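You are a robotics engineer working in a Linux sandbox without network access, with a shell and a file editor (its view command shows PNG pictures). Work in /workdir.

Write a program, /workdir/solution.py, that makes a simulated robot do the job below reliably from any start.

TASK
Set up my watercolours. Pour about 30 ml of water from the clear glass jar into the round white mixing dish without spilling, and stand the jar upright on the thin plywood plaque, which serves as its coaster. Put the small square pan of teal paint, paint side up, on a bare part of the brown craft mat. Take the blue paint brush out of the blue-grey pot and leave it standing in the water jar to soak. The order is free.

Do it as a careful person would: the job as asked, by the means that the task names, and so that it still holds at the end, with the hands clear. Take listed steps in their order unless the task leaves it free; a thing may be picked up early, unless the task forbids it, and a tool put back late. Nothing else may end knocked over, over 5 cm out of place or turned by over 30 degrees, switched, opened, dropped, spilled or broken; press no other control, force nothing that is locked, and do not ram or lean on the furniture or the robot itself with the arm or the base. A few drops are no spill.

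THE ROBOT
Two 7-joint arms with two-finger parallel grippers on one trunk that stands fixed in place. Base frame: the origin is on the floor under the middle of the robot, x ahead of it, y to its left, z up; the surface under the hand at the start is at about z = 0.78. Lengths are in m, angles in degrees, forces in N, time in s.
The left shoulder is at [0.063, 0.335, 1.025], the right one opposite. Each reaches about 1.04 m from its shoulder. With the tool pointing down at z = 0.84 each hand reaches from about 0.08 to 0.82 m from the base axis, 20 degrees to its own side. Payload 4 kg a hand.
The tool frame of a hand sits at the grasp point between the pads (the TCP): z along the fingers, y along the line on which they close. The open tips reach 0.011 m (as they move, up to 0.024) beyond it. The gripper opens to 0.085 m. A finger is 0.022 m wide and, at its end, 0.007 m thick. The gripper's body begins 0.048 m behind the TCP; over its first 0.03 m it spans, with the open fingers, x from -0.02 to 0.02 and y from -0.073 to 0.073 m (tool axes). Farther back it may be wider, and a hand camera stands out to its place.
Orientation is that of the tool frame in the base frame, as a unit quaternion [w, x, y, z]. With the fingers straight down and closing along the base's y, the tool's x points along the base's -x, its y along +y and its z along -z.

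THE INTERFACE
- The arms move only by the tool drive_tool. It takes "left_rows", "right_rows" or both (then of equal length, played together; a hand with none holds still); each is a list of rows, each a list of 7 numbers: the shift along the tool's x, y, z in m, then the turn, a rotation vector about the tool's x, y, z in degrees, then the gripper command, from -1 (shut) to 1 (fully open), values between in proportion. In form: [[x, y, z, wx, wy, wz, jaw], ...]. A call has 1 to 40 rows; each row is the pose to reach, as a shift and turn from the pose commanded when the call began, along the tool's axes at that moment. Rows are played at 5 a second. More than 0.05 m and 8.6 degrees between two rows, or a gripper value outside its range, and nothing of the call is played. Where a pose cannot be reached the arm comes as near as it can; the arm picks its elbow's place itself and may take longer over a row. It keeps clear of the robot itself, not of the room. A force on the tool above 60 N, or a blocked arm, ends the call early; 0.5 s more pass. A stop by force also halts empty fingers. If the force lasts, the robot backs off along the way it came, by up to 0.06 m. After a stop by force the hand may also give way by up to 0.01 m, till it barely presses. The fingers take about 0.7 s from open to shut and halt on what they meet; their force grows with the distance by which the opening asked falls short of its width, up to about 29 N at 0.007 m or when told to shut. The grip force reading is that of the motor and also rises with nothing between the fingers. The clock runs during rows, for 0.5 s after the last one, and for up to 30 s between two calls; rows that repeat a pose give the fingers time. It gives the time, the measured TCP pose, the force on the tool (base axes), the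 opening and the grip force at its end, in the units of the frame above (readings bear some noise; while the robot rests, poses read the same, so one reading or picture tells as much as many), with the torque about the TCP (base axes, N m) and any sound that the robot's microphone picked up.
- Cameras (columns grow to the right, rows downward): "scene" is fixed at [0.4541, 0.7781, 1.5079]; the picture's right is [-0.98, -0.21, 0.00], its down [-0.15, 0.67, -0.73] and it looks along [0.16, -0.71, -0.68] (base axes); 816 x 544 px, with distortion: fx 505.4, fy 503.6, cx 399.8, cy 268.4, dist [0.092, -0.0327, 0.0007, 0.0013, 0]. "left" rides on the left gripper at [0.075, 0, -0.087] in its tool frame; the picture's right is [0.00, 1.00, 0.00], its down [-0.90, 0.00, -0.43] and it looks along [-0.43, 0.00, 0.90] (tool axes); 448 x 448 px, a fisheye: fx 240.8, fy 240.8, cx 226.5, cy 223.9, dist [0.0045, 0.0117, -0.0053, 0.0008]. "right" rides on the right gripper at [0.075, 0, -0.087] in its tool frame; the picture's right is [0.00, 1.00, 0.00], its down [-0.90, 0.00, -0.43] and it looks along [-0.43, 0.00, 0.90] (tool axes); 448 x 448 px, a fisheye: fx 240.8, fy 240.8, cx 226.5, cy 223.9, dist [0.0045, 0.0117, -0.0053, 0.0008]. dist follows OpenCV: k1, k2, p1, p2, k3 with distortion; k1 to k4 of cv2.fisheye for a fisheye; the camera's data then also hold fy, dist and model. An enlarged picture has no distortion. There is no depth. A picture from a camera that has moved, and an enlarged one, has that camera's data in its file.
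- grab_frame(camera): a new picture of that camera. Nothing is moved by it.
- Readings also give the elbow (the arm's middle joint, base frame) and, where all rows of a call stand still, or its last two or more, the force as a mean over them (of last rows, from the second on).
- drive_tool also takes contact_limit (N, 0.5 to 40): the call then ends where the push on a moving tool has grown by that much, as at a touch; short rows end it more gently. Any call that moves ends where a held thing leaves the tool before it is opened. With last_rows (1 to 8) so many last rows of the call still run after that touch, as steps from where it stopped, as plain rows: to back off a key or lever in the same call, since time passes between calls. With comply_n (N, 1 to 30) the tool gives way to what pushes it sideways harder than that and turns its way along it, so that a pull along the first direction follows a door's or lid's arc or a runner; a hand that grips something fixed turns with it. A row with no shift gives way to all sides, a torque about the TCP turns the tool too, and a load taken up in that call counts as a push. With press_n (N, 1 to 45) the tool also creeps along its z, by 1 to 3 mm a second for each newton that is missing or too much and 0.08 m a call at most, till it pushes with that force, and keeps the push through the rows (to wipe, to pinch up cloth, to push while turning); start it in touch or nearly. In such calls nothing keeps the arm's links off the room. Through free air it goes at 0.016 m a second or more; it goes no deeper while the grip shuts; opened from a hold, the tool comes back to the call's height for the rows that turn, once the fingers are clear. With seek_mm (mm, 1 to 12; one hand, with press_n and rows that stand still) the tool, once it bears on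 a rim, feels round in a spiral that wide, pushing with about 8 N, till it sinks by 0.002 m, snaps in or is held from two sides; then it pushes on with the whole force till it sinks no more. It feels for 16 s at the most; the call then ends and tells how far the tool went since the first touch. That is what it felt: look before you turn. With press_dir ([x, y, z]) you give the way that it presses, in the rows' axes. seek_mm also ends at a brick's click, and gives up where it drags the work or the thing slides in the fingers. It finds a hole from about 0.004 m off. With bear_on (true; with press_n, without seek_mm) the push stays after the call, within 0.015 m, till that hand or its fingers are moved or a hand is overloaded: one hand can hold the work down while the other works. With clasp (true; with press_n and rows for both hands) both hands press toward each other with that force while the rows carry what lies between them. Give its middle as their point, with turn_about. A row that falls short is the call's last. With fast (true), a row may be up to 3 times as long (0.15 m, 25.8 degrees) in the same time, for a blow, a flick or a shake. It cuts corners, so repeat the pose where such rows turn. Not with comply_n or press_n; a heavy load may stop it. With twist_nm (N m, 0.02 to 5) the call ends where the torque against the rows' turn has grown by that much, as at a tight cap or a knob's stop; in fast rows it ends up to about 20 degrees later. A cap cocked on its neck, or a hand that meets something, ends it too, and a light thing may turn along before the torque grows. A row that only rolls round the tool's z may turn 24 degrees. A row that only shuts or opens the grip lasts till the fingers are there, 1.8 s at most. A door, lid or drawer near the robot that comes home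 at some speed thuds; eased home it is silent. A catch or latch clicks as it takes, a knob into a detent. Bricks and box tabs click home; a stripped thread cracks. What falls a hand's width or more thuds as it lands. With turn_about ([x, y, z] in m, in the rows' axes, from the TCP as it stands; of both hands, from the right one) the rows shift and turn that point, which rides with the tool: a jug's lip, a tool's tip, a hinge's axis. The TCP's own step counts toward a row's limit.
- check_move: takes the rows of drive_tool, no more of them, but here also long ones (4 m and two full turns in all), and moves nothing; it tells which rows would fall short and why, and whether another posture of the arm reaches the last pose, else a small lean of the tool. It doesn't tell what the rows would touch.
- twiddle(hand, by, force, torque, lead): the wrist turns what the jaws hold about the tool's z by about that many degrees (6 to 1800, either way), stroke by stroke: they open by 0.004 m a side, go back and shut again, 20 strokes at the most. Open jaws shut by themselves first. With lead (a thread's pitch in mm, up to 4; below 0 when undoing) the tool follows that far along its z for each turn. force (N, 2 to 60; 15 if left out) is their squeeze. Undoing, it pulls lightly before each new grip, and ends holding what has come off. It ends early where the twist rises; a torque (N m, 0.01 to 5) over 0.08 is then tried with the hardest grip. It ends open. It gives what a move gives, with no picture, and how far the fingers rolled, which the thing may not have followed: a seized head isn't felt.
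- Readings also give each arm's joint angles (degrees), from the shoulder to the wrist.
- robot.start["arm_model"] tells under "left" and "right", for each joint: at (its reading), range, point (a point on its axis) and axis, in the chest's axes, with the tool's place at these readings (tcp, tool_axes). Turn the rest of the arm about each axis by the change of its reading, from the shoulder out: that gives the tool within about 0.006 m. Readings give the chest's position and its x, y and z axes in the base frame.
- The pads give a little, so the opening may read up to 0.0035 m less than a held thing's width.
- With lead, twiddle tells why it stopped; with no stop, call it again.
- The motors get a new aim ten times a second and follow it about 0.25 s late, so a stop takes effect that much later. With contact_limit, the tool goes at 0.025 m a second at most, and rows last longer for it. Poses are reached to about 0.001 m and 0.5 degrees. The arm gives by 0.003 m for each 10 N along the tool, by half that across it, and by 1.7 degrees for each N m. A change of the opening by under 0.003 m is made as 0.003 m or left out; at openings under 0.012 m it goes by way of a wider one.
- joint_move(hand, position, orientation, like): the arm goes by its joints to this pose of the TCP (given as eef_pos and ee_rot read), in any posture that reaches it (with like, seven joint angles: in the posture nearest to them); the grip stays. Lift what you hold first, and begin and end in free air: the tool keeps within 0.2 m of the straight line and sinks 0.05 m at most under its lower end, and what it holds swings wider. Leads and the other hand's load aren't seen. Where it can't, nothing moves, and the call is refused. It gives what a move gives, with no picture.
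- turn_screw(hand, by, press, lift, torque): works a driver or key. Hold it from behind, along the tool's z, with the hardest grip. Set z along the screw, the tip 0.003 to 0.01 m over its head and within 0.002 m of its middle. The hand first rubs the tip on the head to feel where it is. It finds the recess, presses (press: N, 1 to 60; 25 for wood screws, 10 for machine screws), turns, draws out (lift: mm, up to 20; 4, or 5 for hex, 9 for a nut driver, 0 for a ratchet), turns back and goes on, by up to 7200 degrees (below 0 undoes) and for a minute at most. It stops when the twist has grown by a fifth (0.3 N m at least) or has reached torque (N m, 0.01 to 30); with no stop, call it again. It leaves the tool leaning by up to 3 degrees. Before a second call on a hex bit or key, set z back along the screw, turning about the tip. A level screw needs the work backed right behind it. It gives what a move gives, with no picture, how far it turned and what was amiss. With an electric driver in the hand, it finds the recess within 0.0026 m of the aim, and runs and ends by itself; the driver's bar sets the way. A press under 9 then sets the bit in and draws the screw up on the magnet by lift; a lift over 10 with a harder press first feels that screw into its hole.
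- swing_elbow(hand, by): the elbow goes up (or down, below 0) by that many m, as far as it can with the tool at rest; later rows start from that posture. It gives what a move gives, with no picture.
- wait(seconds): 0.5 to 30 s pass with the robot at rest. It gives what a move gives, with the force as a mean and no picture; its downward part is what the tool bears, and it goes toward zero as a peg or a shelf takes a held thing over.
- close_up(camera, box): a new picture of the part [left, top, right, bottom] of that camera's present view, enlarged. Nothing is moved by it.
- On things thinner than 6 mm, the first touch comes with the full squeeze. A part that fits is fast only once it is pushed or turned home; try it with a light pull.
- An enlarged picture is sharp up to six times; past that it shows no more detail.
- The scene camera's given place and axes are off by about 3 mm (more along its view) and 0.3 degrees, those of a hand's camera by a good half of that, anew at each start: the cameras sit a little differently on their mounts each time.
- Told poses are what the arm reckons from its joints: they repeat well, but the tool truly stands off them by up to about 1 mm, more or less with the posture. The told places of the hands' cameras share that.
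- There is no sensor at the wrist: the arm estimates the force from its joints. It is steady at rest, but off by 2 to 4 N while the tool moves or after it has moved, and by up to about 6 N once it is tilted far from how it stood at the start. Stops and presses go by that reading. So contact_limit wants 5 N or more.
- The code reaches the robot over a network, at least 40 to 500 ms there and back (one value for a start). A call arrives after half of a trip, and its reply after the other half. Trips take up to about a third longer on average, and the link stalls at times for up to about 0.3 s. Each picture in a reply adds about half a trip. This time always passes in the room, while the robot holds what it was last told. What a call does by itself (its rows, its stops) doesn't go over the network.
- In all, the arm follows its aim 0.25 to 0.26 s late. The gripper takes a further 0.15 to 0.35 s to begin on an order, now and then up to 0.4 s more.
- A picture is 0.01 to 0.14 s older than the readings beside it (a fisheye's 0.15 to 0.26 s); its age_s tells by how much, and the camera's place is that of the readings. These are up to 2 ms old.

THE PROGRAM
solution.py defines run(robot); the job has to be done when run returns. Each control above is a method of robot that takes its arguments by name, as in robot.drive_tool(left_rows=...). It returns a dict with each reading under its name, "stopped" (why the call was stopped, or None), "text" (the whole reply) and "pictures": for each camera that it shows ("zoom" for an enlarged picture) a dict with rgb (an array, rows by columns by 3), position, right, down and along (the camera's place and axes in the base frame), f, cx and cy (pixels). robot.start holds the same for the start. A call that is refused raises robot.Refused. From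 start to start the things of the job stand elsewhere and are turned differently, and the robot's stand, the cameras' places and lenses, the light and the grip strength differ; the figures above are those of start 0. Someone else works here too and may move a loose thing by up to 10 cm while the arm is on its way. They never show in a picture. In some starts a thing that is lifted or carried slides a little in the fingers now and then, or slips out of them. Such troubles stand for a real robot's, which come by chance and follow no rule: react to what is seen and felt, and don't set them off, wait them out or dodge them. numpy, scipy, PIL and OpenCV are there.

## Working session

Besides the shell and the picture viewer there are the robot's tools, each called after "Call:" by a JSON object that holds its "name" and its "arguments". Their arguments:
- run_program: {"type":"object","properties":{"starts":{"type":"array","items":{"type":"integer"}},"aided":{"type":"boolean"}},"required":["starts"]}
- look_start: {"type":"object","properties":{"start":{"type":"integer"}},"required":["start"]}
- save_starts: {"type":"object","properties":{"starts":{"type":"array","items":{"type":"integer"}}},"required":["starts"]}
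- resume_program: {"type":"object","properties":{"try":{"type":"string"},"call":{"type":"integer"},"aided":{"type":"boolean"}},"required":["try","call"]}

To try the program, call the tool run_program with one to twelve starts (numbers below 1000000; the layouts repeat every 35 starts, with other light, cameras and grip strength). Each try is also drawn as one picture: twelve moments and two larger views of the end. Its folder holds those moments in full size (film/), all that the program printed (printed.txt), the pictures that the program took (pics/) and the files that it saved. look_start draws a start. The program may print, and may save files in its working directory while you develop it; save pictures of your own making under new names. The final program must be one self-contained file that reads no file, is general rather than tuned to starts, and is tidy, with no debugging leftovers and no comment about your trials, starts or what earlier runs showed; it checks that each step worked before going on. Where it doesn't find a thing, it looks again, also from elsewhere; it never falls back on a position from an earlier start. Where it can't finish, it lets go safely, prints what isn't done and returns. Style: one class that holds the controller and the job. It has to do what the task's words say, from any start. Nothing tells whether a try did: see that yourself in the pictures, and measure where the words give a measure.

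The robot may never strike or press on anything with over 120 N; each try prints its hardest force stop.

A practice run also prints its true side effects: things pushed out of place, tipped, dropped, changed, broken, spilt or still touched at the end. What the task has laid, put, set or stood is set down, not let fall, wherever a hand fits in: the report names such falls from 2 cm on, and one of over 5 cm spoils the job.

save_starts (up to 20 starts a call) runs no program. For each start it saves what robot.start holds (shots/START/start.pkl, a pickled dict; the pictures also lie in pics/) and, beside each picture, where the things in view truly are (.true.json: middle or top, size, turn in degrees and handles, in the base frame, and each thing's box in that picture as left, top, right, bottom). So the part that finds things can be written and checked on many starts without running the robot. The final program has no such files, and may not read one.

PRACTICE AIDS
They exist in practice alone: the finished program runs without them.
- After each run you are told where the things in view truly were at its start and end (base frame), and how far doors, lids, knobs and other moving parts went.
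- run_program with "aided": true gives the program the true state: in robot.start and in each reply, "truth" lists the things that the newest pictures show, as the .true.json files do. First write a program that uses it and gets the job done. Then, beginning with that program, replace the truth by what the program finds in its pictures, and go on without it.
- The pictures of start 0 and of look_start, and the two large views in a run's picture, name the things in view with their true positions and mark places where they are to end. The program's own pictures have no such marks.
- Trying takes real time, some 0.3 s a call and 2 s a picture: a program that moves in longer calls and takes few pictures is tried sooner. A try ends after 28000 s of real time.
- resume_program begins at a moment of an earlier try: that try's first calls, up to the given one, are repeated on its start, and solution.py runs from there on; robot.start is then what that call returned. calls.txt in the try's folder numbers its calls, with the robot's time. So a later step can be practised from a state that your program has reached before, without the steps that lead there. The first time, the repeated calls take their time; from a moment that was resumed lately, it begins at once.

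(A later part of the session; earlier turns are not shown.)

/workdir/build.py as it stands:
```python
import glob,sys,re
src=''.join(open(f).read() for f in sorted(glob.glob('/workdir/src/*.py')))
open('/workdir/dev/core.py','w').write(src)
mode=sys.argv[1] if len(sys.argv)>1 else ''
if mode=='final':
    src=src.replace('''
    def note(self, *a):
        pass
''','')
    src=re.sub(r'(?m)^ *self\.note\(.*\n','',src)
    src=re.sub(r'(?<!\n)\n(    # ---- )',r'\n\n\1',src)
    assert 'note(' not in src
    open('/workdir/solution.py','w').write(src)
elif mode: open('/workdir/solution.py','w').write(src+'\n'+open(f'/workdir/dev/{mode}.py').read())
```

Call:
{"name": "run_program", "arguments": {"starts": [1039,1040,1041,1042,1043,1044,1045,1046,1047,1048,1049,1050], "aided": false}}

```text
start 1039: the program ran to its end; ended at 276 s after 126 calls; force stops 0; side effects: none; picture: runs/031_start1039/film.png
truly, at the start (base frame, m): water jar middle [0.327, -0.123, 0.827], turned -105.0 degrees; mixing dish middle [0.436, 0.207, 0.793], turned -113.0 degrees; front plaque face top [0.36, -0.413, 0.784], turned -42.0 degrees; paint pan middle [0.364, 0.357, 0.787], turned 72.0 degrees; craft mat top [0.75, 0.28, 0.78], turned -90.0 degrees; paint brush middle [0.643, -0.183, 0.88], turned -90.0 degrees; water jar top [0.327, -0.123, 0.786], turned -105.0 degrees; ink bottle cap middle [0.618, 0.022, 0.829], turned -140.0 degrees; brush pot middle [0.643, -0.158, 0.832], turned -90.0 degrees; ink bottle middle [0.618, 0.022, 0.806], turned -140.0 degrees; plywood plaque middle [0.36, -0.413, 0.782], turned -45.0 degrees; marker middle [0.713, 0.029, 0.787], turned -73.0 degrees; screw handle middle [0.755, -0.456, 1.001], turned to 0.0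 degrees (shut 0.0, open 360.0)
truly, at the end (base frame, m): water jar middle [0.361, -0.406, 0.831], turned -85.0 degrees; mixing dish middle [0.436, 0.207, 0.793], turned -113.0 degrees; front plaque face top [0.36, -0.413, 0.784], turned -42.0 degrees; paint pan middle [0.67, 0.444, 0.788], turned 90.0 degrees; craft mat top [0.75, 0.28, 0.78], turned -90.0 degrees; paint brush middle [0.348, -0.425, 0.878], turned -152.0 degrees; water jar top [0.361, -0.406, 0.79], turned -85.0 degrees; brush pot middle [0.643, -0.158, 0.832], turned -90.0 degrees; ink bottle cap middle [0.618, 0.022, 0.829], turned -140.0 degrees; plywood plaque middle [0.36, -0.413, 0.782], turned -45.0 degrees; ink bottle middle [0.618, 0.022, 0.806], turned -140.0 degrees; screw handle middle [0.755, -0.456, 1.001], turned to 0.0 degrees (shut 0.0, open 360.0)
truly, parts that move: screw handle turns from 0 (shut) to 360 (open) degrees: 0 at the start, 0 to 0 on the way, 0 at the end; embossing folder turns from 0 (shut) to 97 (open) degrees: -0 at the start, -0 to -0 on the way, -0 at the end; press carriage slides from 0 (shut) to 265 (open) mm: -0 at the start, -0 to -0 on the way, -0 at the end; press platen slides from 0 (shut) to 41 (open) mm: 0 at the start, 0 to 0 on the way, 0 at the end
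Done; 28 ml went into the dish.

start 1040: the program ran to its end; ended at 458 s after 229 calls; force stops 0; side effects: none; picture: runs/031_start1040/film.png
truly, at the start (base frame, m): water jar middle [0.556, -0.018, 0.827], turned 60.0 degrees; mixing dish middle [0.385, 0.18, 0.793], turned 153.0 degrees; front plaque face top [0.568, -0.287, 0.784], turned 116.0 degrees; paint pan middle [0.502, 0.465, 0.787], turned -179.0 degrees; craft mat top [0.8, 0.28, 0.78], turned -90.0 degrees; paint brush middle [0.693, -0.183, 0.88], turned -90.0 degrees; water jar top [0.556, -0.018, 0.786], turned 60.0 degrees; plywood plaque middle [0.568, -0.287, 0.782], turned 113.0 degrees; brush pot middle [0.693, -0.158, 0.832], turned -90.0 degrees; ink bottle cap middle [0.668, 0.022, 0.829], turned -140.0 degrees; ink bottle middle [0.668, 0.022, 0.806], turned -140.0 degrees; screw handle middle [0.805, -0.456, 1.001], turned to 0.0 degrees (shut 0.0, open 360.0); white journal card middle [0.781, 0.309, 0.781], its own corners [[0.682, 0.383, 0.781], [0.676, 0.244, 0.781], [0.879, 0.235, 0.781], [0.885, 0.375, 0.781]], 100% lying open; press platen middle [0.805, -0.44, 0.859], slid to 0.0 (shut 0.0, open 0.041); marker middle [0.763, 0.029, 0.787], turned -73.0 degrees
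truly, at the end (base frame, m): water jar middle [0.571, -0.287, 0.831], turned 47.0 degrees; mixing dish middle [0.375, 0.201, 0.793], turned 153.0 degrees; front plaque face top [0.568, -0.287, 0.784], turned 116.0 degrees; paint pan middle [0.671, 0.443, 0.788], turned 180.0 degrees; craft mat top [0.8, 0.28, 0.78], turned -90.0 degrees; paint brush middle [0.574, -0.31, 0.878], turned -121.0 degrees; water jar top [0.571, -0.287, 0.79], turned 47.0 degrees; plywood plaque middle [0.568, -0.287, 0.782], turned 113.0 degrees; brush pot middle [0.693, -0.158, 0.832], turned -90.0 degrees; ink bottle cap middle [0.668, 0.022, 0.829], turned -140.0 degrees
truly, parts that move: screw handle turns from 0 (shut) to 360 (open) degrees: 0 at the start, 0 to 0 on the way, 0 at the end; press platen slides from 0 (shut) to 41 (open) mm: 0 at the start, 0 to 0 on the way, 0 at the end; embossing folder turns from 0 (shut) to 97 (open) degrees: -0 at the start, -0 to -0 on the way, -0 at the end; press carriage slides from 0 (shut) to 265 (open) mm: -0 at the start, -0 to -0 on the way, -0 at the end; press crank turns from 0 (shut) to 360 (open) degrees: -0 at the start, -0 to -0 on the way, -0 at the end
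Trouble: the jar has slid too far in the fingers to pour from.
Trouble: the jar doesn't show clearly.
Done; 30 ml went into the dish.

start 1041: the program ran to its end; ended at 322 s after 186 calls; force stops 0; side effects: none; picture: runs/031_start1041/film.png
truly, at the start (base frame, m): water jar middle [0.382, 0.044, 0.827], turned 2.0 degrees; mixing dish middle [0.524, 0.01, 0.793], turned -14.0 degrees; front plaque face top [0.43, -0.172, 0.784], turned -48.0 degrees; paint pan middle [0.368, 0.434, 0.787], turned 1.0 degrees; craft mat top [0.8, 0.28, 0.78], turned -90.0 degrees; paint brush middle [0.693, -0.184, 0.88], turned -90.0 degrees; water jar top [0.382, 0.044, 0.786], turned 2.0 degrees; plywood plaque middle [0.43, -0.172, 0.782], turned -51.0 degrees; ink bottle cap middle [0.668, 0.021, 0.829], turned -140.0 degrees; brush pot middle [0.693, -0.158, 0.832], turned -90.0 degrees; ink bottle middle [0.668, 0.021, 0.806], turned -140.0 degrees; marker middle [0.763, 0.029, 0.787], turned -73.0 degrees
truly, at the end (base frame, m): water jar middle [0.43, -0.174, 0.831], turned 23.0 degrees; mixing dish middle [0.524, 0.01, 0.793], turned -14.0 degrees; front plaque face top [0.429, -0.172, 0.784], turned -48.0 degrees; paint pan middle [0.687, 0.444, 0.788], turned 0.0 degrees; craft mat top [0.8, 0.28, 0.78], turned -90.0 degrees; paint brush middle [0.434, -0.197, 0.878], turned -120.0 degrees; water jar top [0.43, -0.174, 0.79], turned 23.0 degrees; plywood plaque middle [0.429, -0.172, 0.782], turned -51.0 degrees; brush pot middle [0.693, -0.158, 0.832], turned -90.0 degrees; ink bottle cap middle [0.668, 0.021, 0.829], turned -140.0 degrees
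truly, parts that move: screw handle turns from 0 (shut) to 360 (open) degrees: 0 at the start, 0 to 0 on the way, 0 at the end; embossing folder turns from 0 (shut) to 97 (open) degrees: -0 at the start, -0 to -0 on the way, -0 at the end; press carriage slides from 0 (shut) to 265 (open) mm: -0 at the start, -0 to -0 on the way, -0 at the end; press platen slides from 0 (shut) to 41 (open) mm: 0 at the start, 0 to 0 on the way, 0 at the end
Trouble: no clear way for the left hand.
Trouble: no clear way for the left hand.
Done; 37 ml went into the dish.

start 1042: the program ran to its end; ended at 229 s after 126 calls; force stops 0; side effects: none; picture: runs/031_start1042/film.png
truly, at the start (base frame, m): water jar middle [0.406, -0.153, 0.827], turned -124.0 degrees; mixing dish middle [0.516, -0.033, 0.793], turned 165.0 degrees; front plaque face top [0.359, -0.316, 0.784], turned 107.0 degrees; paint pan middle [0.371, 0.157, 0.787], turned -38.0 degrees; craft mat top [0.75, 0.23, 0.78], turned -90.0 degrees; paint brush middle [0.643, -0.234, 0.88], turned -90.0 degrees; water jar top [0.406, -0.153, 0.786], turned -124.0 degrees; plywood plaque middle [0.359, -0.316, 0.782], turned 104.0 degrees; ink bottle cap middle [0.618, -0.029, 0.829], turned -140.0 degrees; brush pot middle [0.643, -0.208, 0.832], turned -90.0 degrees; ink bottle middle [0.618, -0.029, 0.806], turned -140.0 degrees; screw handle middle [0.755, -0.506, 1.001], turned to 0.0 degrees (shut 0.0, open 360.0); marker middle [0.713, -0.021, 0.787], turned -73.0 degrees; press platen middle [0.755, -0.49, 0.859], slid to 0.0 (shut 0.0, open 0.041)
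truly, at the end (base frame, m): water jar middle [0.36, -0.319, 0.831], turned -113.0 degrees; mixing dish middle [0.516, -0.033, 0.793], turned 165.0 degrees; front plaque face top [0.359, -0.317, 0.784], turned 108.0 degrees; paint pan middle [0.671, 0.395, 0.788], turned -1.0 degrees; craft mat top [0.75, 0.23, 0.78], turned -90.0 degrees; paint brush middle [0.351, -0.34, 0.878], turned -130.0 degrees; water jar top [0.36, -0.319, 0.79], turned -113.0 degrees; plywood plaque middle [0.359, -0.317, 0.782], turned 105.0 degrees; brush pot middle [0.643, -0.208, 0.832], turned -90.0 degrees; ink bottle cap middle [0.618, -0.029, 0.829], turned -140.0 degrees; ink bottle middle [0.618, -0.029, 0.806], turned -140.0 degrees
truly, parts that move: screw handle turns from 0 (shut) to 360 (open) degrees: 0 at the start, 0 to 0 on the way, 0 at the end; press platen slides from 0 (shut) to 41 (open) mm: 0 at the start, 0 to 0 on the way, 0 at the end; embossing folder turns from 0 (shut) to 97 (open) degrees: -0 at the start, -0 to -0 on the way, -0 at the end; press carriage slides from 0 (shut) to 265 (open) mm: -0 at the start, -0 to -0 on the way, -0 at the end
Done; 32 ml went into the dish.

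start 1043: the program ran to its end; ended at 268 s after 125 calls; force stops 0; side effects: none; picture: runs/031_start1043/film.png
truly, at the start (base frame, m): water jar middle [0.512, -0.122, 0.827], turned 84.0 degrees; mixing dish middle [0.401, 0.073, 0.793], turned -169.0 degrees; front plaque face top [0.34, -0.262, 0.784], turned 5.0 degrees; paint pan middle [0.466, 0.381, 0.787], turned 11.0 degrees; craft mat top [0.75, 0.23, 0.78], turned -90.0 degrees; paint brush middle [0.643, -0.234, 0.88], turned -90.0 degrees; water jar top [0.512, -0.122, 0.786], turned 84.0 degrees; plywood plaque middle [0.34, -0.262, 0.782], turned 2.0 degrees; brush pot middle [0.643, -0.208, 0.832], turned -90.0 degrees; ink bottle cap middle [0.618, -0.029, 0.829], turned -140.0 degrees; ink bottle middle [0.618, -0.029, 0.806], turned -140.0 degrees
truly, at the end (base frame, m): water jar middle [0.339, -0.261, 0.831], turned 68.0 degrees; mixing dish middle [0.401, 0.073, 0.793], turned -169.0 degrees; front plaque face top [0.34, -0.262, 0.784], turned 5.0 degrees; paint pan middle [0.624, 0.389, 0.788], turned 0.0 degrees; craft mat top [0.75, 0.23, 0.78], turned -90.0 degrees; paint brush middle [0.334, -0.283, 0.878], turned -112.0 degrees; water jar top [0.339, -0.261, 0.79], turned 68.0 degrees; plywood plaque middle [0.34, -0.262, 0.782], turned 2.0 degrees; brush pot middle [0.643, -0.208, 0.832], turned -90.0 degrees; ink bottle cap middle [0.618, -0.029, 0.829], turned -140.0 degrees; ink bottle middle [0.618, -0.029, 0.806], turned -140.0 degrees
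truly, parts that move: screw handle turns from 0 (shut) to 360 (open) degrees: 0 at the start, 0 to 0 on the way, 0 at the end; embossing folder turns from 0 (shut) to 97 (open) degrees: -0 at the start, -0 to -0 on the way, -0 at the end; press carriage slides from 0 (shut) to 265 (open) mm: -0 at the start, -0 to -0 on the way, -0 at the end; press platen slides from 0 (shut) to 41 (open) mm: 0 at the start, 0 to 0 on the way, 0 at the end
Done; 30 ml went into the dish.

start 1044: the program ran to its end; ended at 231 s after 126 calls; force stops 0; side effects: none; picture: runs/031_start1044/film.png
truly, at the start (base frame, m): water jar middle [0.405, -0.207, 0.827], turned 178.0 degrees; mixing dish middle [0.402, -0.063, 0.793], turned 6.0 degrees; front plaque face top [0.499, -0.309, 0.784], turned -167.0 degrees; paint pan middle [0.406, 0.346, 0.787], turned -45.0 degrees; craft mat top [0.8, 0.28, 0.78], turned -90.0 degrees; paint brush middle [0.693, -0.184, 0.88], turned -90.0 degrees; water jar top [0.405, -0.207, 0.786], turned 178.0 degrees; ink bottle cap middle [0.668, 0.021, 0.829], turned -140.0 degrees; ink bottle middle [0.668, 0.021, 0.806], turned -140.0 degrees; plywood plaque middle [0.499, -0.309, 0.782], turned -170.0 degrees; marker middle [0.763, 0.029, 0.787], turned -73.0 degrees; dictionary page middle [0.807, 0.202, 0.781], its own corners [[0.697, 0.265, 0.781], [0.718, 0.111, 0.783], [0.917, 0.14, 0.783], [0.897, 0.292, 0.781]], 100% lying open; white journal card middle [0.781, 0.309, 0.781], its own corners [[0.682, 0.383, 0.781], [0.676, 0.244, 0.781], [0.879, 0.235, 0.781], [0.885, 0.374, 0.781]], 100% lying open; cream card panel middle [0.821, 0.14, 0.781], its own corners [[0.724, 0.152, 0.781], [0.775, 0.053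, 0.781], [0.919, 0.127, 0.781], [0.868, 0.226, 0.781]], 100% lying open; marker cap middle [0.82, 0.047, 0.787], turned -73.0 degrees; brush pot middle [0.693, -0.158, 0.832], turned -90.0 degrees
truly, at the end (base frame, m): water jar middle [0.498, -0.312, 0.831], turned -173.0 degrees; mixing dish middle [0.402, -0.063, 0.793], turned 6.0 degrees; front plaque face top [0.499, -0.309, 0.784], turned -167.0 degrees; paint pan middle [0.686, 0.444, 0.788], turned -90.0 degrees; craft mat top [0.8, 0.28, 0.78], turned -90.0 degrees; paint brush middle [0.49, -0.333, 0.878], turned -135.0 degrees; water jar top [0.498, -0.312, 0.79], turned -173.0 degrees; plywood plaque middle [0.499, -0.309, 0.782], turned -170.0 degrees; brush pot middle [0.693, -0.158, 0.832], turned -90.0 degrees; ink bottle cap middle [0.668, 0.021, 0.829], turned -140.0 degrees
truly, parts that move: screw handle turns from 0 (shut) to 360 (open) degrees: 0 at the start, 0 to 0 on the way, 0 at the end; embossing folder turns from 0 (shut) to 97 (open) degrees: -0 at the start, -0 to -0 on the way, -0 at the end; press carriage slides from 0 (shut) to 265 (open) mm: -0 at the start, -0 to -0 on the way, -0 at the end; press platen slides from 0 (shut) to 41 (open) mm: 0 at the start, 0 to 0 on the way, 0 at the end
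Done; 27 ml went into the dish.

start 1045: the program ran to its end; ended at 226 s after 125 calls; force stops 0; side effects: none; picture: runs/031_start1045/film.png
truly, at the start (base frame, m): water jar middle [0.455, -0.017, 0.827], turned 161.0 degrees; mixing dish middle [0.44, 0.095, 0.793], turned -77.0 degrees; front plaque face top [0.564, -0.264, 0.784], turned 24.0 degrees; paint pan middle [0.557, 0.235, 0.787], turned -70.0 degrees; craft mat top [0.85, 0.33, 0.78], turned -90.0 degrees; paint brush middle [0.743, -0.134, 0.88], turned -90.0 degrees; water jar top [0.455, -0.017, 0.786], turned 161.0 degrees; ink bottle cap middle [0.718, 0.071, 0.829], turned -140.0 degrees; plywood plaque middle [0.564, -0.264, 0.782], turned 21.0 degrees; ink bottle middle [0.718, 0.071, 0.806], turned -140.0 degrees; brush pot middle [0.743, -0.108, 0.832], turned -90.0 degrees; marker middle [0.813, 0.079, 0.787], turned -73.0 degrees
truly, at the end (base frame, m): water jar middle [0.566, -0.259, 0.831], turned 176.0 degrees; mixing dish middle [0.44, 0.095, 0.793], turned -77.0 degrees; front plaque face top [0.564, -0.265, 0.784], turned 24.0 degrees; paint pan middle [0.712, 0.188, 0.788], turned -90.0 degrees; craft mat top [0.85, 0.33, 0.78], turned -90.0 degrees; paint brush middle [0.548, -0.274, 0.878], turned -138.0 degrees; water jar top [0.566, -0.259, 0.79], turned 176.0 degrees; plywood plaque middle [0.564, -0.265, 0.782], turned 21.0 degrees
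truly, parts that move: press platen slides from 0 (shut) to 41 (open) mm: 0 at the start, 0 to 0 on the way, 0 at the end; screw handle turns from 0 (shut) to 360 (open) degrees: 0 at the start, 0 to 0 on the way, 0 at the end
Done; 32 ml went into the dish.

start 1046: the program ran to its end; ended at 256 s after 129 calls; force stops 0; side effects: none; picture: runs/031_start1046/film.png
truly, at the start (base frame, m): water jar middle [0.52, 0.016, 0.827], turned 53.0 degrees; mixing dish middle [0.383, 0.179, 0.793], turned -170.0 degrees; front plaque face top [0.422, -0.21, 0.784], turned 48.0 degrees; paint pan middle [0.499, 0.403, 0.787], turned 39.0 degrees; craft mat top [0.8, 0.23, 0.78], turned -90.0 degrees; paint brush middle [0.693, -0.234, 0.88], turned -90.0 degrees; water jar top [0.52, 0.016, 0.786], turned 53.0 degrees; plywood plaque middle [0.422, -0.21, 0.782], turned 45.0 degrees; brush pot middle [0.693, -0.208, 0.832], turned -90.0 degrees; ink bottle cap middle [0.668, -0.029, 0.829], turned -140.0 degrees; ink bottle middle [0.668, -0.029, 0.806], turned -140.0 degrees; marker middle [0.763, -0.021, 0.787], turned -73.0 degrees; white journal card middle [0.781, 0.259, 0.781], its own corners [[0.682, 0.333, 0.781], [0.676, 0.194, 0.781], [0.879, 0.185, 0.781], [0.885, 0.324, 0.781]], 100% lying open; screw handle middle [0.805, -0.506, 1.001], turned to 0.0 degrees (shut 0.0, open 360.0); burnisher middle [0.718, 0.505, 0.783], turned -3.0 degrees
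truly, at the end (base frame, m): water jar middle [0.423, -0.214, 0.831], turned 44.0 degrees; mixing dish middle [0.383, 0.179, 0.793], turned -170.0 degrees; front plaque face top [0.422, -0.21, 0.784], turned 48.0 degrees; paint pan middle [0.688, 0.397, 0.788], turned 0.0 degrees; craft mat top [0.8, 0.23, 0.78], turned -90.0 degrees; paint brush middle [0.421, -0.237, 0.878], turned -111.0 degrees; water jar top [0.423, -0.214, 0.79], turned 44.0 degrees; plywood plaque middle [0.422, -0.21, 0.782], turned 45.0 degrees; brush pot middle [0.693, -0.208, 0.832], turned -90.0 degrees; ink bottle cap middle [0.668, -0.029, 0.829], turned -140.0 degrees
truly, parts that move: screw handle turns from 0 (shut) to 360 (open) degrees: 0 at the start, 0 to 0 on the way, 0 at the end; embossing folder turns from 0 (shut) to 97 (open) degrees: -0 at the start, -0 to -0 on the way, -0 at the end; press carriage slides from 0 (shut) to 265 (open) mm: -0 at the start, -0 to -0 on the way, -0 at the end; press platen slides from 0 (shut) to 41 (open) mm: 0 at the start, 0 to 0 on the way, 0 at the end
Done; 29 ml went into the dish.

start 1047: the program ran to its end; ended at 243 s after 129 calls; force stops 0; side effects: none; picture: runs/031_start1047/film.png
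truly, at the start (base frame, m): water jar middle [0.337, -0.193, 0.827], turned 159.0 degrees; mixing dish middle [0.414, 0.327, 0.793], turned -73.0 degrees; front plaque face top [0.446, -0.326, 0.784], turned -102.0 degrees; paint pan middle [0.317, 0.355, 0.787], turned 81.0 degrees; craft mat top [0.75, 0.28, 0.78], turned -90.0 degrees; paint brush middle [0.643, -0.184, 0.88], turned -90.0 degrees; water jar top [0.337, -0.193, 0.786], turned 159.0 degrees; brush pot middle [0.643, -0.158, 0.832], turned -90.0 degrees; ink bottle cap middle [0.618, 0.021, 0.829], turned -140.0 degrees; plywood plaque middle [0.446, -0.326, 0.782], turned -105.0 degrees; ink bottle middle [0.618, 0.021, 0.806], turned -140.0 degrees; marker middle [0.713, 0.029, 0.787], turned -73.0 degrees
truly, at the end (base frame, m): water jar middle [0.45, -0.325, 0.831], turned -173.0 degrees; mixing dish middle [0.414, 0.327, 0.793], turned -73.0 degrees; front plaque face top [0.446, -0.326, 0.784], turned -102.0 degrees; paint pan middle [0.686, 0.452, 0.788], turned 90.0 degrees; craft mat top [0.75, 0.28, 0.78], turned -90.0 degrees; paint brush middle [0.444, -0.347, 0.878], turned -135.0 degrees; water jar top [0.45, -0.325, 0.79], turned -173.0 degrees; plywood plaque middle [0.446, -0.326, 0.782], turned -105.0 degrees; brush pot middle [0.643, -0.158, 0.832], turned -90.0 degrees; ink bottle cap middle [0.618, 0.021, 0.829], turned -140.0 degrees; ink bottle middle [0.618, 0.021, 0.806], turned -140.0 degrees
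truly, parts that move: screw handle turns from 0 (shut) to 360 (open) degrees: 0 at the start, 0 to 0 on the way, 0 at the end; embossing folder turns from 0 (shut) to 97 (open) degrees: -0 at the start, -0 to -0 on the way, -0 at the end; press carriage slides from 0 (shut) to 265 (open) mm: -0 at the start, -0 to -0 on the way, -0 at the end; press platen slides from 0 (shut) to 41 (open) mm: 0 at the start, 0 to 0 on the way, 0 at the end
Done; 31 ml went into the dish.

start 1048: the program ran to its end; ended at 242 s after 124 calls; force stops 0; side effects: none; picture: runs/031_start1048/film.png
truly, at the start (base frame, m): water jar middle [0.37, -0.11, 0.827], turned 56.0 degrees; mixing dish middle [0.402, 0.25, 0.793], turned -139.0 degrees; front plaque face top [0.411, -0.237, 0.784], turned 139.0 degrees; paint pan middle [0.574, 0.054, 0.787], turned 105.0 degrees; craft mat top [0.8, 0.28, 0.78], turned -90.0 degrees; paint brush middle [0.693, -0.184, 0.88], turned -90.0 degrees; water jar top [0.37, -0.11, 0.786], turned 56.0 degrees; plywood plaque middle [0.411, -0.237, 0.782], turned 136.0 degrees; brush pot middle [0.693, -0.158, 0.832], turned -90.0 degrees; screw handle middle [0.805, -0.456, 1.001], turned to 0.0 degrees (shut 0.0, open 360.0); ink bottle cap middle [0.668, 0.021, 0.829], turned -140.0 degrees; press platen middle [0.805, -0.44, 0.859], slid to 0.0 (shut 0.0, open 0.041); ink bottle middle [0.668, 0.021, 0.806], turned -140.0 degrees
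truly, at the end (base frame, m): water jar middle [0.412, -0.234, 0.831], turned 71.0 degrees; mixing dish middle [0.402, 0.25, 0.793], turned -139.0 degrees; front plaque face top [0.411, -0.237, 0.784], turned 139.0 degrees; paint pan middle [0.676, 0.445, 0.788], turned 88.0 degrees; craft mat top [0.8, 0.28, 0.78], turned -90.0 degrees; paint brush middle [0.404, -0.256, 0.878], turned -133.0 degrees; water jar top [0.412, -0.234, 0.79], turned 71.0 degrees; plywood plaque middle [0.411, -0.237, 0.782], turned 136.0 degrees; brush pot middle [0.693, -0.158, 0.832], turned -90.0 degrees; ink bottle cap middle [0.668, 0.021, 0.829], turned -140.0 degrees
truly, parts that move: screw handle turns from 0 (shut) to 360 (open) degrees: 0 at the start, 0 to 0 on the way, 0 at the end; press platen slides from 0 (shut) to 41 (open) mm: 0 at the start, 0 to 0 on the way, 0 at the end; embossing folder turns from 0 (shut) to 97 (open) degrees: -0 at the start, -0 to -0 on the way, -0 at the end; press carriage slides from 0 (shut) to 265 (open) mm: -0 at the start, -0 to -0 on the way, -0 at the end
Done; 26 ml went into the dish.

start 1049: the program ran to its end; ended at 302 s after 157 calls; force stops 0; side effects: none; picture: runs/031_start1049/film.png
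truly, at the start (base frame, m): water jar middle [0.374, -0.09, 0.827], turned 63.0 degrees; mixing dish middle [0.463, 0.181, 0.793], turned 5.0 degrees; front plaque face top [0.517, -0.204, 0.784], turned -80.0 degrees; paint pan middle [0.488, 0.462, 0.787], turned -108.0 degrees; craft mat top [0.8, 0.33, 0.78], turned -90.0 degrees; paint brush middle [0.693, -0.134, 0.88], turned -90.0 degrees; water jar top [0.374, -0.09, 0.786], turned 63.0 degrees; ink bottle cap middle [0.668, 0.071, 0.829], turned -140.0 degrees; ink bottle middle [0.668, 0.071, 0.806], turned -140.0 degrees; marker middle [0.763, 0.079, 0.787], turned -73.0 degrees; plywood plaque middle [0.517, -0.204, 0.782], turned -83.0 degrees; white journal card middle [0.781, 0.359, 0.781], its own corners [[0.682, 0.433, 0.781], [0.676, 0.294, 0.781], [0.879, 0.285, 0.781], [0.885, 0.424, 0.781]], 100% lying open; dictionary page middle [0.807, 0.252, 0.781], its own corners [[0.697, 0.315, 0.781], [0.718, 0.161, 0.783], [0.917, 0.19, 0.783], [0.897, 0.342, 0.781]], 100% lying open; cream card panel middle [0.821, 0.19, 0.781], its own corners [[0.724, 0.202, 0.781], [0.775, 0.103, 0.781], [0.919, 0.177, 0.781], [0.868, 0.276, 0.781]], 100% lying open; marker cap middle [0.82, 0.097, 0.787], turned -73.0 degrees
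truly, at the end (base frame, m): water jar middle [0.52, -0.203, 0.831], turned 89.0 degrees; mixing dish middle [0.463, 0.181, 0.793], turned 5.0 degrees; front plaque face top [0.517, -0.204, 0.784], turned -80.0 degrees; paint pan middle [0.666, 0.491, 0.788], turned -96.0 degrees; craft mat top [0.8, 0.33, 0.78], turned -90.0 degrees; paint brush middle [0.505, -0.22, 0.878], turned -119.0 degrees; water jar top [0.52, -0.203, 0.79], turned 89.0 degrees; plywood plaque middle [0.517, -0.204, 0.782], turned -83.0 degrees; ink bottle cap middle [0.668, 0.071, 0.829], turned -140.0 degrees; brush pot middle [0.693, -0.108, 0.832], turned -90.0 degrees
truly, parts that move: screw handle turns from 0 (shut) to 360 (open) degrees: 0 at the start, 0 to 0 on the way, 0 at the end; embossing folder turns from 0 (shut) to 97 (open) degrees: -0 at the start, -0 to -0 on the way, -0 at the end; press carriage slides from 0 (shut) to 265 (open) mm: -0 at the start, -0 to -0 on the way, -0 at the end; press platen slides from 0 (shut) to 41 (open) mm: 0 at the start, 0 to 0 on the way, 0 at the end
Trouble: the left hand was stopped: stopped in row 7 (left hand): the held thing left the tool; the commanded pose is now the measured one.
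Trouble: the left hand was stopped: stopped in row 14 (left hand): the held thing left the tool; the commanded pose is now the measured one.
Done; 29 ml went into the dish.

start 1050: the program ran to its end; ended at 351 s after 203 calls; force stops 0; side effects: none; picture: runs/031_start1050/film.png
truly, at the start (base frame, m): water jar middle [0.625, -0.042, 0.827], turned -100.0 degrees; mixing dish middle [0.575, 0.078, 0.793], turned -8.0 degrees; front plaque face top [0.556, -0.366, 0.784], turned 142.0 degrees; paint pan middle [0.581, 0.253, 0.787], turned 125.0 degrees; craft mat top [0.85, 0.28, 0.78], turned -90.0 degrees; paint brush middle [0.743, -0.184, 0.88], turned -90.0 degrees; water jar top [0.625, -0.042, 0.786], turned -100.0 degrees; ink bottle cap middle [0.718, 0.021, 0.829], turned -140.0 degrees; plywood plaque middle [0.556, -0.366, 0.782], turned 139.0 degrees; ink bottle middle [0.718, 0.021, 0.806], turned -140.0 degrees; brush pot middle [0.743, -0.158, 0.832], turned -90.0 degrees
truly, at the end (base frame, m): water jar middle [0.561, -0.366, 0.831], turned -120.0 degrees; mixing dish middle [0.575, 0.078, 0.793], turned -8.0 degrees; front plaque face top [0.556, -0.365, 0.784], turned 143.0 degrees; paint pan middle [0.729, 0.445, 0.788], turned 89.0 degrees; craft mat top [0.85, 0.28, 0.78], turned -90.0 degrees; paint brush middle [0.541, -0.379, 0.878], turned -163.0 degrees; water jar top [0.561, -0.366, 0.79], turned -120.0 degrees; plywood plaque middle [0.556, -0.365, 0.782], turned 140.0 degrees
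truly, parts that move: embossing folder turns from 0 (shut) to 97 (open) degrees: -0 at the start, -0 to -0 on the way, -0 at the end; press carriage slides from 0 (shut) to 265 (open) mm: -0 at the start, -0 to -0 on the way, -0 at the end; press crank turns from 0 (shut) to 360 (open) degrees: -0 at the start, -0 to -0 on the way, -0 at the end; press platen slides from 0 (shut) to 41 (open) mm: 0 at the start, 0 to 0 on the way, 0 at the end; screw handle turns from 0 (shut) to 360 (open) degrees: 0 at the start, 0 to 0 on the way, 0 at the end
Trouble: the left hand was stopped: stopped in row 10 (left hand): the held thing left the tool; the commanded pose is now the measured one.
Done; 36 ml went into the dish.
```

```bash
cd /workdir && for s in 1041 1050 1040; do echo == $s; ls runs/031_start$s | head -20; cut -c1-150 runs/031_start$s/calls.txt | awk '{printf "%s | ", $0} NR%3==0{print ""}' | cut -c1-260 | head -90; done | head -150
```

```text
== 1041
calls.txt
film
film.png
pics
printed.txt
solution.py
1 1.4 s drive_tool | 2 10.4 s joint_move | 3 18.9 s joint_move | 
4 18.9 s grab_frame | 5 19.0 s grab_frame | 6 24.8 s close_up | 
7 24.9 s close_up | 8 25.7 s close_up | 9 25.8 s close_up | 
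10 31.0 s joint_move | 11 35.4 s joint_move | 12 35.4 s grab_frame | 
13 35.5 s grab_frame | 14 37.0 s close_up | 15 37.0 s close_up | 
16 37.7 s close_up | 17 37.8 s close_up | 18 42.9 s joint_move | 
19 47.2 s joint_move | 20 47.3 s grab_frame | 21 47.4 s grab_frame | 
22 48.8 s close_up | 23 48.9 s close_up | 24 49.5 s close_up | 
25 49.6 s close_up | 26 54.6 s joint_move | 27 54.7 s check_move | 
28 59.3 s drive_tool | 29 59.3 s grab_frame | 30 61.0 s drive_tool | 
31 61.0 s grab_frame | 32 63.9 s drive_tool | 33 65.8 s drive_tool | 
34 67.4 s drive_tool | 35 67.5 s grab_frame | 36 67.6 s grab_frame | 
37 68.2 s check_move | 38 73.4 s drive_tool | 39 74.8 s drive_tool | 
40 78.5 s drive_tool | 41 80.1 s drive_tool | 42 82.0 s drive_tool | 
43 84.3 s drive_tool | 44 88.8 s joint_move | 45 93.1 s joint_move | 
46 93.2 s grab_frame | 47 93.3 s grab_frame | 48 94.8 s close_up | 
49 94.8 s close_up | 50 95.5 s close_up | 51 95.6 s close_up | 
52 100.7 s joint_move | 53 100.8 s check_move | 54 107.0 s drive_tool | 
55 107.1 s grab_frame | 56 107.2 s close_up | 57 110.6 s drive_tool | 
58 110.7 s close_up | 59 112.7 s drive_tool | 60 112.7 s close_up | 
61 114.8 s drive_tool | 62 114.8 s close_up | 63 117.0 s drive_tool | 
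64 119.5 s drive_tool | 65 123.1 s wait | 66 123.1 s close_up | 
67 125.1 s drive_tool | 68 125.2 s grab_frame | 69 125.3 s grab_frame | 
70 126.2 s check_move | 71 127.6 s drive_tool | 72 130.9 s drive_tool | 
73 134.5 s wait | 74 134.5 s close_up | 75 134.8 s grab_frame | 
76 139.8 s drive_tool | 77 139.9 s close_up | 78 140.0 s grab_frame | 
79 143.6 s drive_tool | 80 148.0 s drive_tool | 81 151.6 s wait | 
82 151.6 s close_up | 83 151.9 s grab_frame | 84 152.0 s grab_frame | 
85 152.9 s check_move | 86 155.4 s drive_tool | 87 159.0 s wait | 
88 159.0 s close_up | 89 159.3 s grab_frame | 90 164.3 s drive_tool | 
91 164.4 s close_up | 92 164.5 s grab_frame | 93 168.1 s drive_tool | 
94 172.6 s drive_tool | 95 176.1 s wait | 96 176.2 s close_up | 
97 176.5 s grab_frame | 98 176.6 s grab_frame | 99 177.6 s check_move | 
100 180.2 s drive_tool | 101 183.7 s wait | 102 183.8 s close_up | 
103 184.2 s grab_frame | 104 189.2 s drive_tool | 105 189.2 s close_up | 
106 189.3 s grab_frame | 107 193.0 s drive_tool | 108 197.3 s drive_tool | 
109 200.9 s wait | 110 200.9 s close_up | 111 201.3 s grab_frame | 
112 201.4 s grab_frame | 113 202.3 s check_move | 114 203.7 s drive_tool | 
115 206.5 s drive_tool | 116 210.0 s wait | 117 210.1 s close_up | 
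118 210.4 s grab_frame | 119 215.4 s drive_tool | 120 215.4 s close_up | 
121 215.6 s grab_frame | 122 219.2 s drive_tool | 123 223.7 s drive_tool | 
124 227.3 s wait | 125 227.3 s close_up | 126 227.7 s grab_frame | 
127 227.8 s grab_frame | 128 228.6 s check_move | 129 230.2 s drive_tool | 
130 233.3 s drive_tool | 131 233.4 s close_up | 132 235.0 s drive_tool | 
133 235.1 s close_up | 134 236.7 s drive_tool | 135 236.8 s close_up | 
136 239.4 s drive_tool | 137 239.4 s grab_frame | 138 239.5 s grab_frame | 
139 243.8 s wait | 140 243.9 s close_up | 141 245.5 s drive_tool | 
142 249.4 s drive_tool | 143 251.0 s drive_tool | 144 253.0 s drive_tool | 
145 254.9 s drive_tool | 146 260.1 s joint_move | 147 264.4 s joint_move | 
148 264.5 s grab_frame | 149 264.6 s grab_frame | 150 266.2 s close_up | 
151 266.2 s close_up | 152 267.0 s close_up | 153 267.1 s close_up | 
154 272.2 s joint_move | 155 272.4 s check_move | 156 278.9 s drive_tool | 
157 279.0 s grab_frame | 158 279.1 s grab_frame | 159 279.2 s close_up | 
160 279.3 s close_up | 161 281.6 s drive_tool | 162 285.2 s drive_tool | 
163 287.2 s drive_tool | 164 290.5 s drive_tool | 165 290.6 s close_up | 
166 290.6 s close_up | 167 291.4 s check_move | 168 292.7 s drive_tool | 
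169 297.1 s drive_tool | 170 297.1 s close_up | 171 297.2 s close_up | 
172 297.9 s grab_frame | 173 297.9 s grab_frame | 174 299.4 s drive_tool | 
175 305.4 s drive_tool | 176 307.1 s drive_tool | 177 309.1 s drive_tool | 
178 310.6 s drive_tool | 179 315.4 s joint_move | 180 319.8 s joint_move | 
181 319.8 s grab_frame | 182 319.9 s grab_frame | 183 321.5 s close_up | 
184 321.6 s close_up | 185 322.2 s close_up | 186 322.3 s close_up | 
== 1050
calls.txt
film
film.png
pics
printed.txt
solution.py
1 9.2 s joint_move | 2 18.6 s joint_move | 3 18.6 s grab_frame | 
4 18.7 s grab_frame | 5 24.5 s close_up | 6 24.6 s close_up | 
7 25.4 s close_up | 8 25.5 s close_up | 9 30.7 s joint_move | 
10 30.9 s check_move | 11 35.2 s drive_tool | 12 35.3 s grab_frame | 
13 37.0 s drive_tool | 14 37.0 s grab_frame | 15 39.9 s drive_tool | 
16 41.9 s drive_tool | 17 43.5 s drive_tool | 18 43.5 s grab_frame | 
19 43.6 s grab_frame | 20 44.4 s check_move | 21 46.8 s drive_tool | 
22 48.0 s drive_tool | 23 52.4 s drive_tool | 24 54.5 s drive_tool | 
25 56.5 s drive_tool | 26 58.3 s drive_tool | 27 62.4 s joint_move | 
28 66.7 s joint_move | 29 66.8 s grab_frame | 30 66.9 s grab_frame | 
31 68.4 s close_up | 32 68.5 s close_up | 33 69.3 s close_up | 
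34 69.4 s close_up | 35 74.5 s joint_move | 36 74.6 s check_move | 
37 79.4 s drive_tool | 38 79.5 s grab_frame | 39 81.2 s drive_tool | 
40 81.2 s grab_frame | 41 84.3 s drive_tool | 42 86.1 s drive_tool | 
43 87.7 s drive_tool | 44 87.7 s grab_frame | 45 87.8 s grab_frame | 
46 88.6 s check_move | 47 91.7 s drive_tool | 48 93.1 s drive_tool | 
49 97.2 s drive_tool | 50 98.8 s drive_tool | 51 100.8 s drive_tool | 
52 102.7 s drive_tool | 53 107.2 s joint_move | 54 111.6 s joint_move | 
55 111.6 s grab_frame | 56 111.8 s grab_frame | 57 113.5 s close_up | 
58 113.6 s close_up | 59 114.4 s close_up | 60 114.5 s close_up | 
61 119.6 s joint_move | 62 119.7 s check_move | 63 124.8 s drive_tool | 
64 124.9 s grab_frame | 65 125.0 s close_up | 66 128.4 s drive_tool | 
67 128.5 s close_up | 68 130.5 s drive_tool | 69 130.6 s close_up | 
70 132.6 s drive_tool | 71 132.7 s close_up | 72 134.9 s drive_tool | 
73 136.5 s drive_tool | 74 140.1 s wait | 75 140.1 s close_up | 
76 142.2 s drive_tool | 77 142.3 s grab_frame | 78 142.4 s grab_frame | 
79 143.3 s check_move | 80 144.7 s drive_tool | 81 149.8 s drive_tool | 
82 153.4 s wait | 83 153.5 s close_up | 84 153.8 s grab_frame | 
85 158.8 s drive_tool | 86 158.9 s close_up | 87 159.0 s grab_frame | 
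88 162.7 s drive_tool | 89 167.0 s drive_tool | 90 170.6 s wait | 
91 170.7 s close_up | 92 171.0 s grab_frame | 93 171.1 s grab_frame | 
94 172.1 s check_move | 95 174.6 s drive_tool | 96 178.4 s wait | 
97 178.5 s close_up | 98 178.9 s grab_frame | 99 183.9 s drive_tool | 
100 184.0 s close_up | 101 184.2 s grab_frame | 102 187.8 s drive_tool | 
103 192.1 s drive_tool | 104 195.7 s wait | 105 195.8 s close_up | 
106 196.1 s grab_frame | 107 196.2 s grab_frame | 108 197.2 s check_move | 
109 198.8 s drive_tool | 110 203.9 s drive_tool | 111 204.0 s close_up | 
112 205.6 s drive_tool | 113 205.7 s close_up | 114 207.3 s drive_tool | 
115 207.4 s close_up | 116 210.1 s drive_tool | 117 210.1 s grab_frame | 
118 210.3 s grab_frame | 119 214.6 s wait | 120 214.6 s close_up | 
121 216.3 s drive_tool | 122 219.9 s drive_tool | 123 221.4 s drive_tool | 
124 223.4 s drive_tool | 125 225.4 s drive_tool | 126 229.5 s joint_move | 
127 233.9 s joint_move | 128 233.9 s grab_frame | 129 234.1 s grab_frame | 
130 235.7 s close_up | 131 235.8 s close_up | 132 236.3 s close_up | 
133 236.4 s close_up | 134 241.7 s joint_move | 135 241.9 s check_move | 
136 247.6 s drive_tool | 137 247.7 s grab_frame | 138 247.8 s close_up | 
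139 251.1 s drive_tool | 140 251.1 s close_up | 141 253.2 s drive_tool | 
142 253.2 s close_up | 143 255.2 s drive_tool | 144 255.3 s close_up | 
145 257.6 s drive_tool | 146 259.3 s drive_tool | 147 262.9 s wait | 
148 263.0 s close_up | 149 265.0 s drive_tool | 150 265.1 s grab_frame | 
151 265.2 s grab_frame | 152 266.1 s check_move | 153 267.4 s drive_tool | 
154 269.6 s drive_tool | 155 269.7 s grab_frame | 156 269.8 s grab_frame | 
157 274.1 s wait | 158 274.2 s close_up | 159 275.8 s drive_tool | 
160 280.4 s drive_tool | 161 282.0 s drive_tool | 162 284.0 s drive_tool | 
163 286.2 s drive_tool | 164 289.6 s joint_move | 165 294.0 s joint_move | 
166 294.1 s grab_frame | 167 294.2 s grab_frame | 168 295.8 s close_up | 
169 295.9 s close_up | 170 296.3 s close_up | 171 296.4 s close_up | 
172 301.5 s joint_move | 173 301.7 s check_move | 174 308.7 s drive_tool | 
175 308.8 s grab_frame | 176 308.9 s grab_frame | 177 309.0 s close_up | 
178 309.1 s close_up | 179 311.6 s drive_tool | 180 315.1 s drive_tool | 
181 317.1 s drive_tool | 182 320.5 s drive_tool | 183 320.5 s close_up | 
184 320.6 s close_up | 185 321.5 s check_move | 186 326.2 s drive_tool | 
187 326.3 s close_up | 188 326.4 s close_up | 189 327.2 s grab_frame | 
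190 327.3 s grab_frame | 191 328.8 s drive_tool | 192 334.8 s drive_tool | 
193 336.5 s drive_tool | 194 338.5 s drive_tool | 195 340.1 s drive_tool | 
196 344.0 s joint_move | 197 348.4 s joint_move | 198 348.4 s grab_frame | 
199 348.6 s grab_frame | 200 350.2 s close_up | 201 350.3 s close_up | 
202 350.7 s close_up | 203 350.8 s close_up | 
== 1040
calls.txt
film
film.png
pics
printed.txt
```

View /workdir/runs/031_start1041/film.png

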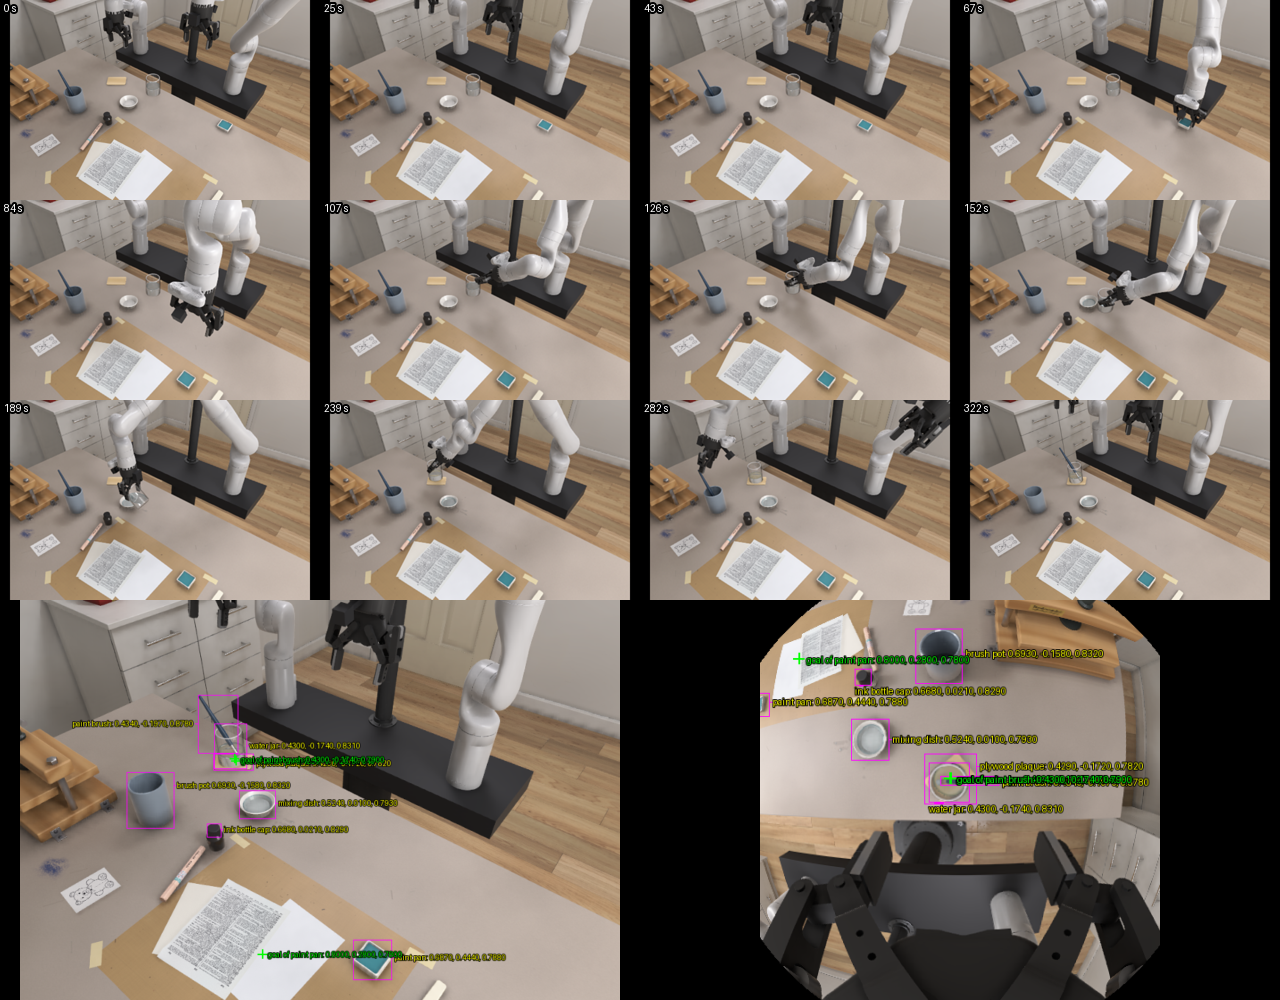

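```bash
cd /workdir && python3 build.py full && cat dev/full.py && cat lg.sh && sed -n 1,80p dev/spy.py
```

```text
exec(open('/workdir/dev/spy.py').read())
class Dev(Spy):
    def note(s,kind,*a):
        super().note(kind,*a)
        if kind=='step' or kind=='prepour': s.save(a=a)
def run(robot):
    s=Dev(robot); s.run(); s.p('end',s.poured,[w for w,_,_ in s.open_steps()])
    if 'dish' in s.at: s.zoom('left',s.on_table(s.at['dish']),.13)
for d in "$@"; do echo "== $d"; grep -v "  at \|survey\|refresh\|CHECKPOINT" $d/log.txt | sed 's/stopped in row/row/; s/the force on the tool changed by.*/touch/; s/ r=[0-9]*//' | cut -c1-170; tail -4 $d/printed.txt | cut -c1-200; done
import pickle,time
np.set_printoptions(precision=4,suppress=True,linewidth=200)
NAMES={'jar':'water jar','dish':'mixing dish','pan':'paint pan','plaque':'plywood plaque','pot':'brush pot','mat':'craft mat','brush':'paint brush'}
class Spy(Watercolours):
    def __init__(s,robot):
        s.T={}; s.n=0; s.log=open('log.txt','w'); s.t0=time.time(); super().__init__(robot); s.truth(robot.start); s.sc=robot.start.get('pictures',{}).get('scene')
    def p(s,*a): print(f"[{s.n} t={s.state['t']:.0f} r={time.time()-s.t0:.0f}]",*a,file=s.log,flush=True)
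    def truth(s,r):
        for t in r.get('truth',[]):
            if 'centre' in t or t['name']=='craft mat': s.T[t['name']]=t
    def call(s,control,**kw):
        r=super().call(control,**kw); s.n+=1; s.truth(r)
        if r.get('stopped'): s.p('STOP',control,r['stopped'])
        for k in r:
            if 'sound' in k or 'heard' in k: s.p('SOUND',k,r[k])
        for c,v in r.get('pictures',{}).items():
            pickle.dump(dict(view=v,desk={h:w['desk'] for h,w in s.views.items()},brush=s.brush,truth=s.T,at=s.at,held=s.held,cam=kw.get('camera'),state={k:v for k,v in s.state.items() if k not in('pictures','truth','arm_model','text')}),open(f'v{s.n:03d}_{kw.get("camera")}_{c}.pkl','wb'))
        return r
    def can_reach(s,hand,poses):
        reply=s.robot.check_move(**s.rows(hand,poses)); s.n+=1
        ok="fall short" not in reply["text"]
        if not ok: s.p('  cm',reply['text'][:230])
        return ok
    def glide(s,hand,*a,**k):
        try: super().glide(hand,*a,**k)
        finally: s.p('  at',hand,s.pose(hand)[:3,3],round(s.heading_of(s.pose(hand))),s.state[hand+'_joint angles'],'F',s.state[hand+'_force'],s.width(hand))
    def lower(s,hand,goal):
        super().lower(hand,goal); s.p('  lowered',round((s.pose(hand)[2,3]-goal[2,3])*1000,1),'F',s.state[hand+'_force'])
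    def scene(s,P,rad):
        c=s.sc; u,v=s.project(c,P); h=rad/np.linalg.norm(P-c['position'])*c['f']
        return s.call('close_up',camera='scene',box=[max(u-h,0),max(v-h,0),min(u+h,816),min(v+h,544)])['pictures']['zoom']
    def note(s,kind,*a):
        if kind in('survey','locate','refresh','near'):
            T=s.T.get(NAMES[a[0]]); e=np.round((a[1][:2]-T.get('centre',T.get('top'))[:2])*1000,1) if T else a[1]
            s.p(kind,a[0],e,*np.round(a[2:],2))
        elif kind=='brush':
            T=s.T.get('paint brush'); c=s.apply(a[1],[0,0,.1])
            s.p(kind,a[0],np.round((c-T['centre'])*1000,1) if T else c,'tilt',round(s.tilt_of(a[1]),1),T and T['tilt'],'hd',round(np.degrees(np.arctan2(a[1][1,2],a[1][0,2]))),round(a[2],2))
        elif kind=='shares': pass
        elif kind=='ready': s.p(kind,(a[0][:3,3]*1000).round(1),Rotation.from_matrix(a[0][:3,:3]).as_rotvec(degrees=True).round(1))
        elif kind=='gauge':
            T=s.T.get('water jar'); c=s.apply(a[1],[0,0,.0475])
            s.p(kind,a[0],np.round((c-T['centre'])*1000,1) if T else c,'tilt',round(np.degrees(np.arccos(a[1][2,2])),1),T and T['tilt'],'ml',round(a[2],1),a[3].round(2))
        else: s.p(kind,*[np.round(x,3) if isinstance(x,(float,np.floating,np.ndarray)) else x for x in a])
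    def save(s,**extra):
        pickle.dump(({k:v for k,v in s.__dict__.items() if k not in('robot','log','state','t0','mishaps')},extra),open(f'ck{s.n:03d}.pkl','wb')); s.p('CHECKPOINT',s.n)
    def load(s,path):
        d,extra=pickle.load(open('/workdir/runs/'+path,'rb')); s.__dict__.update(d); return extra
```

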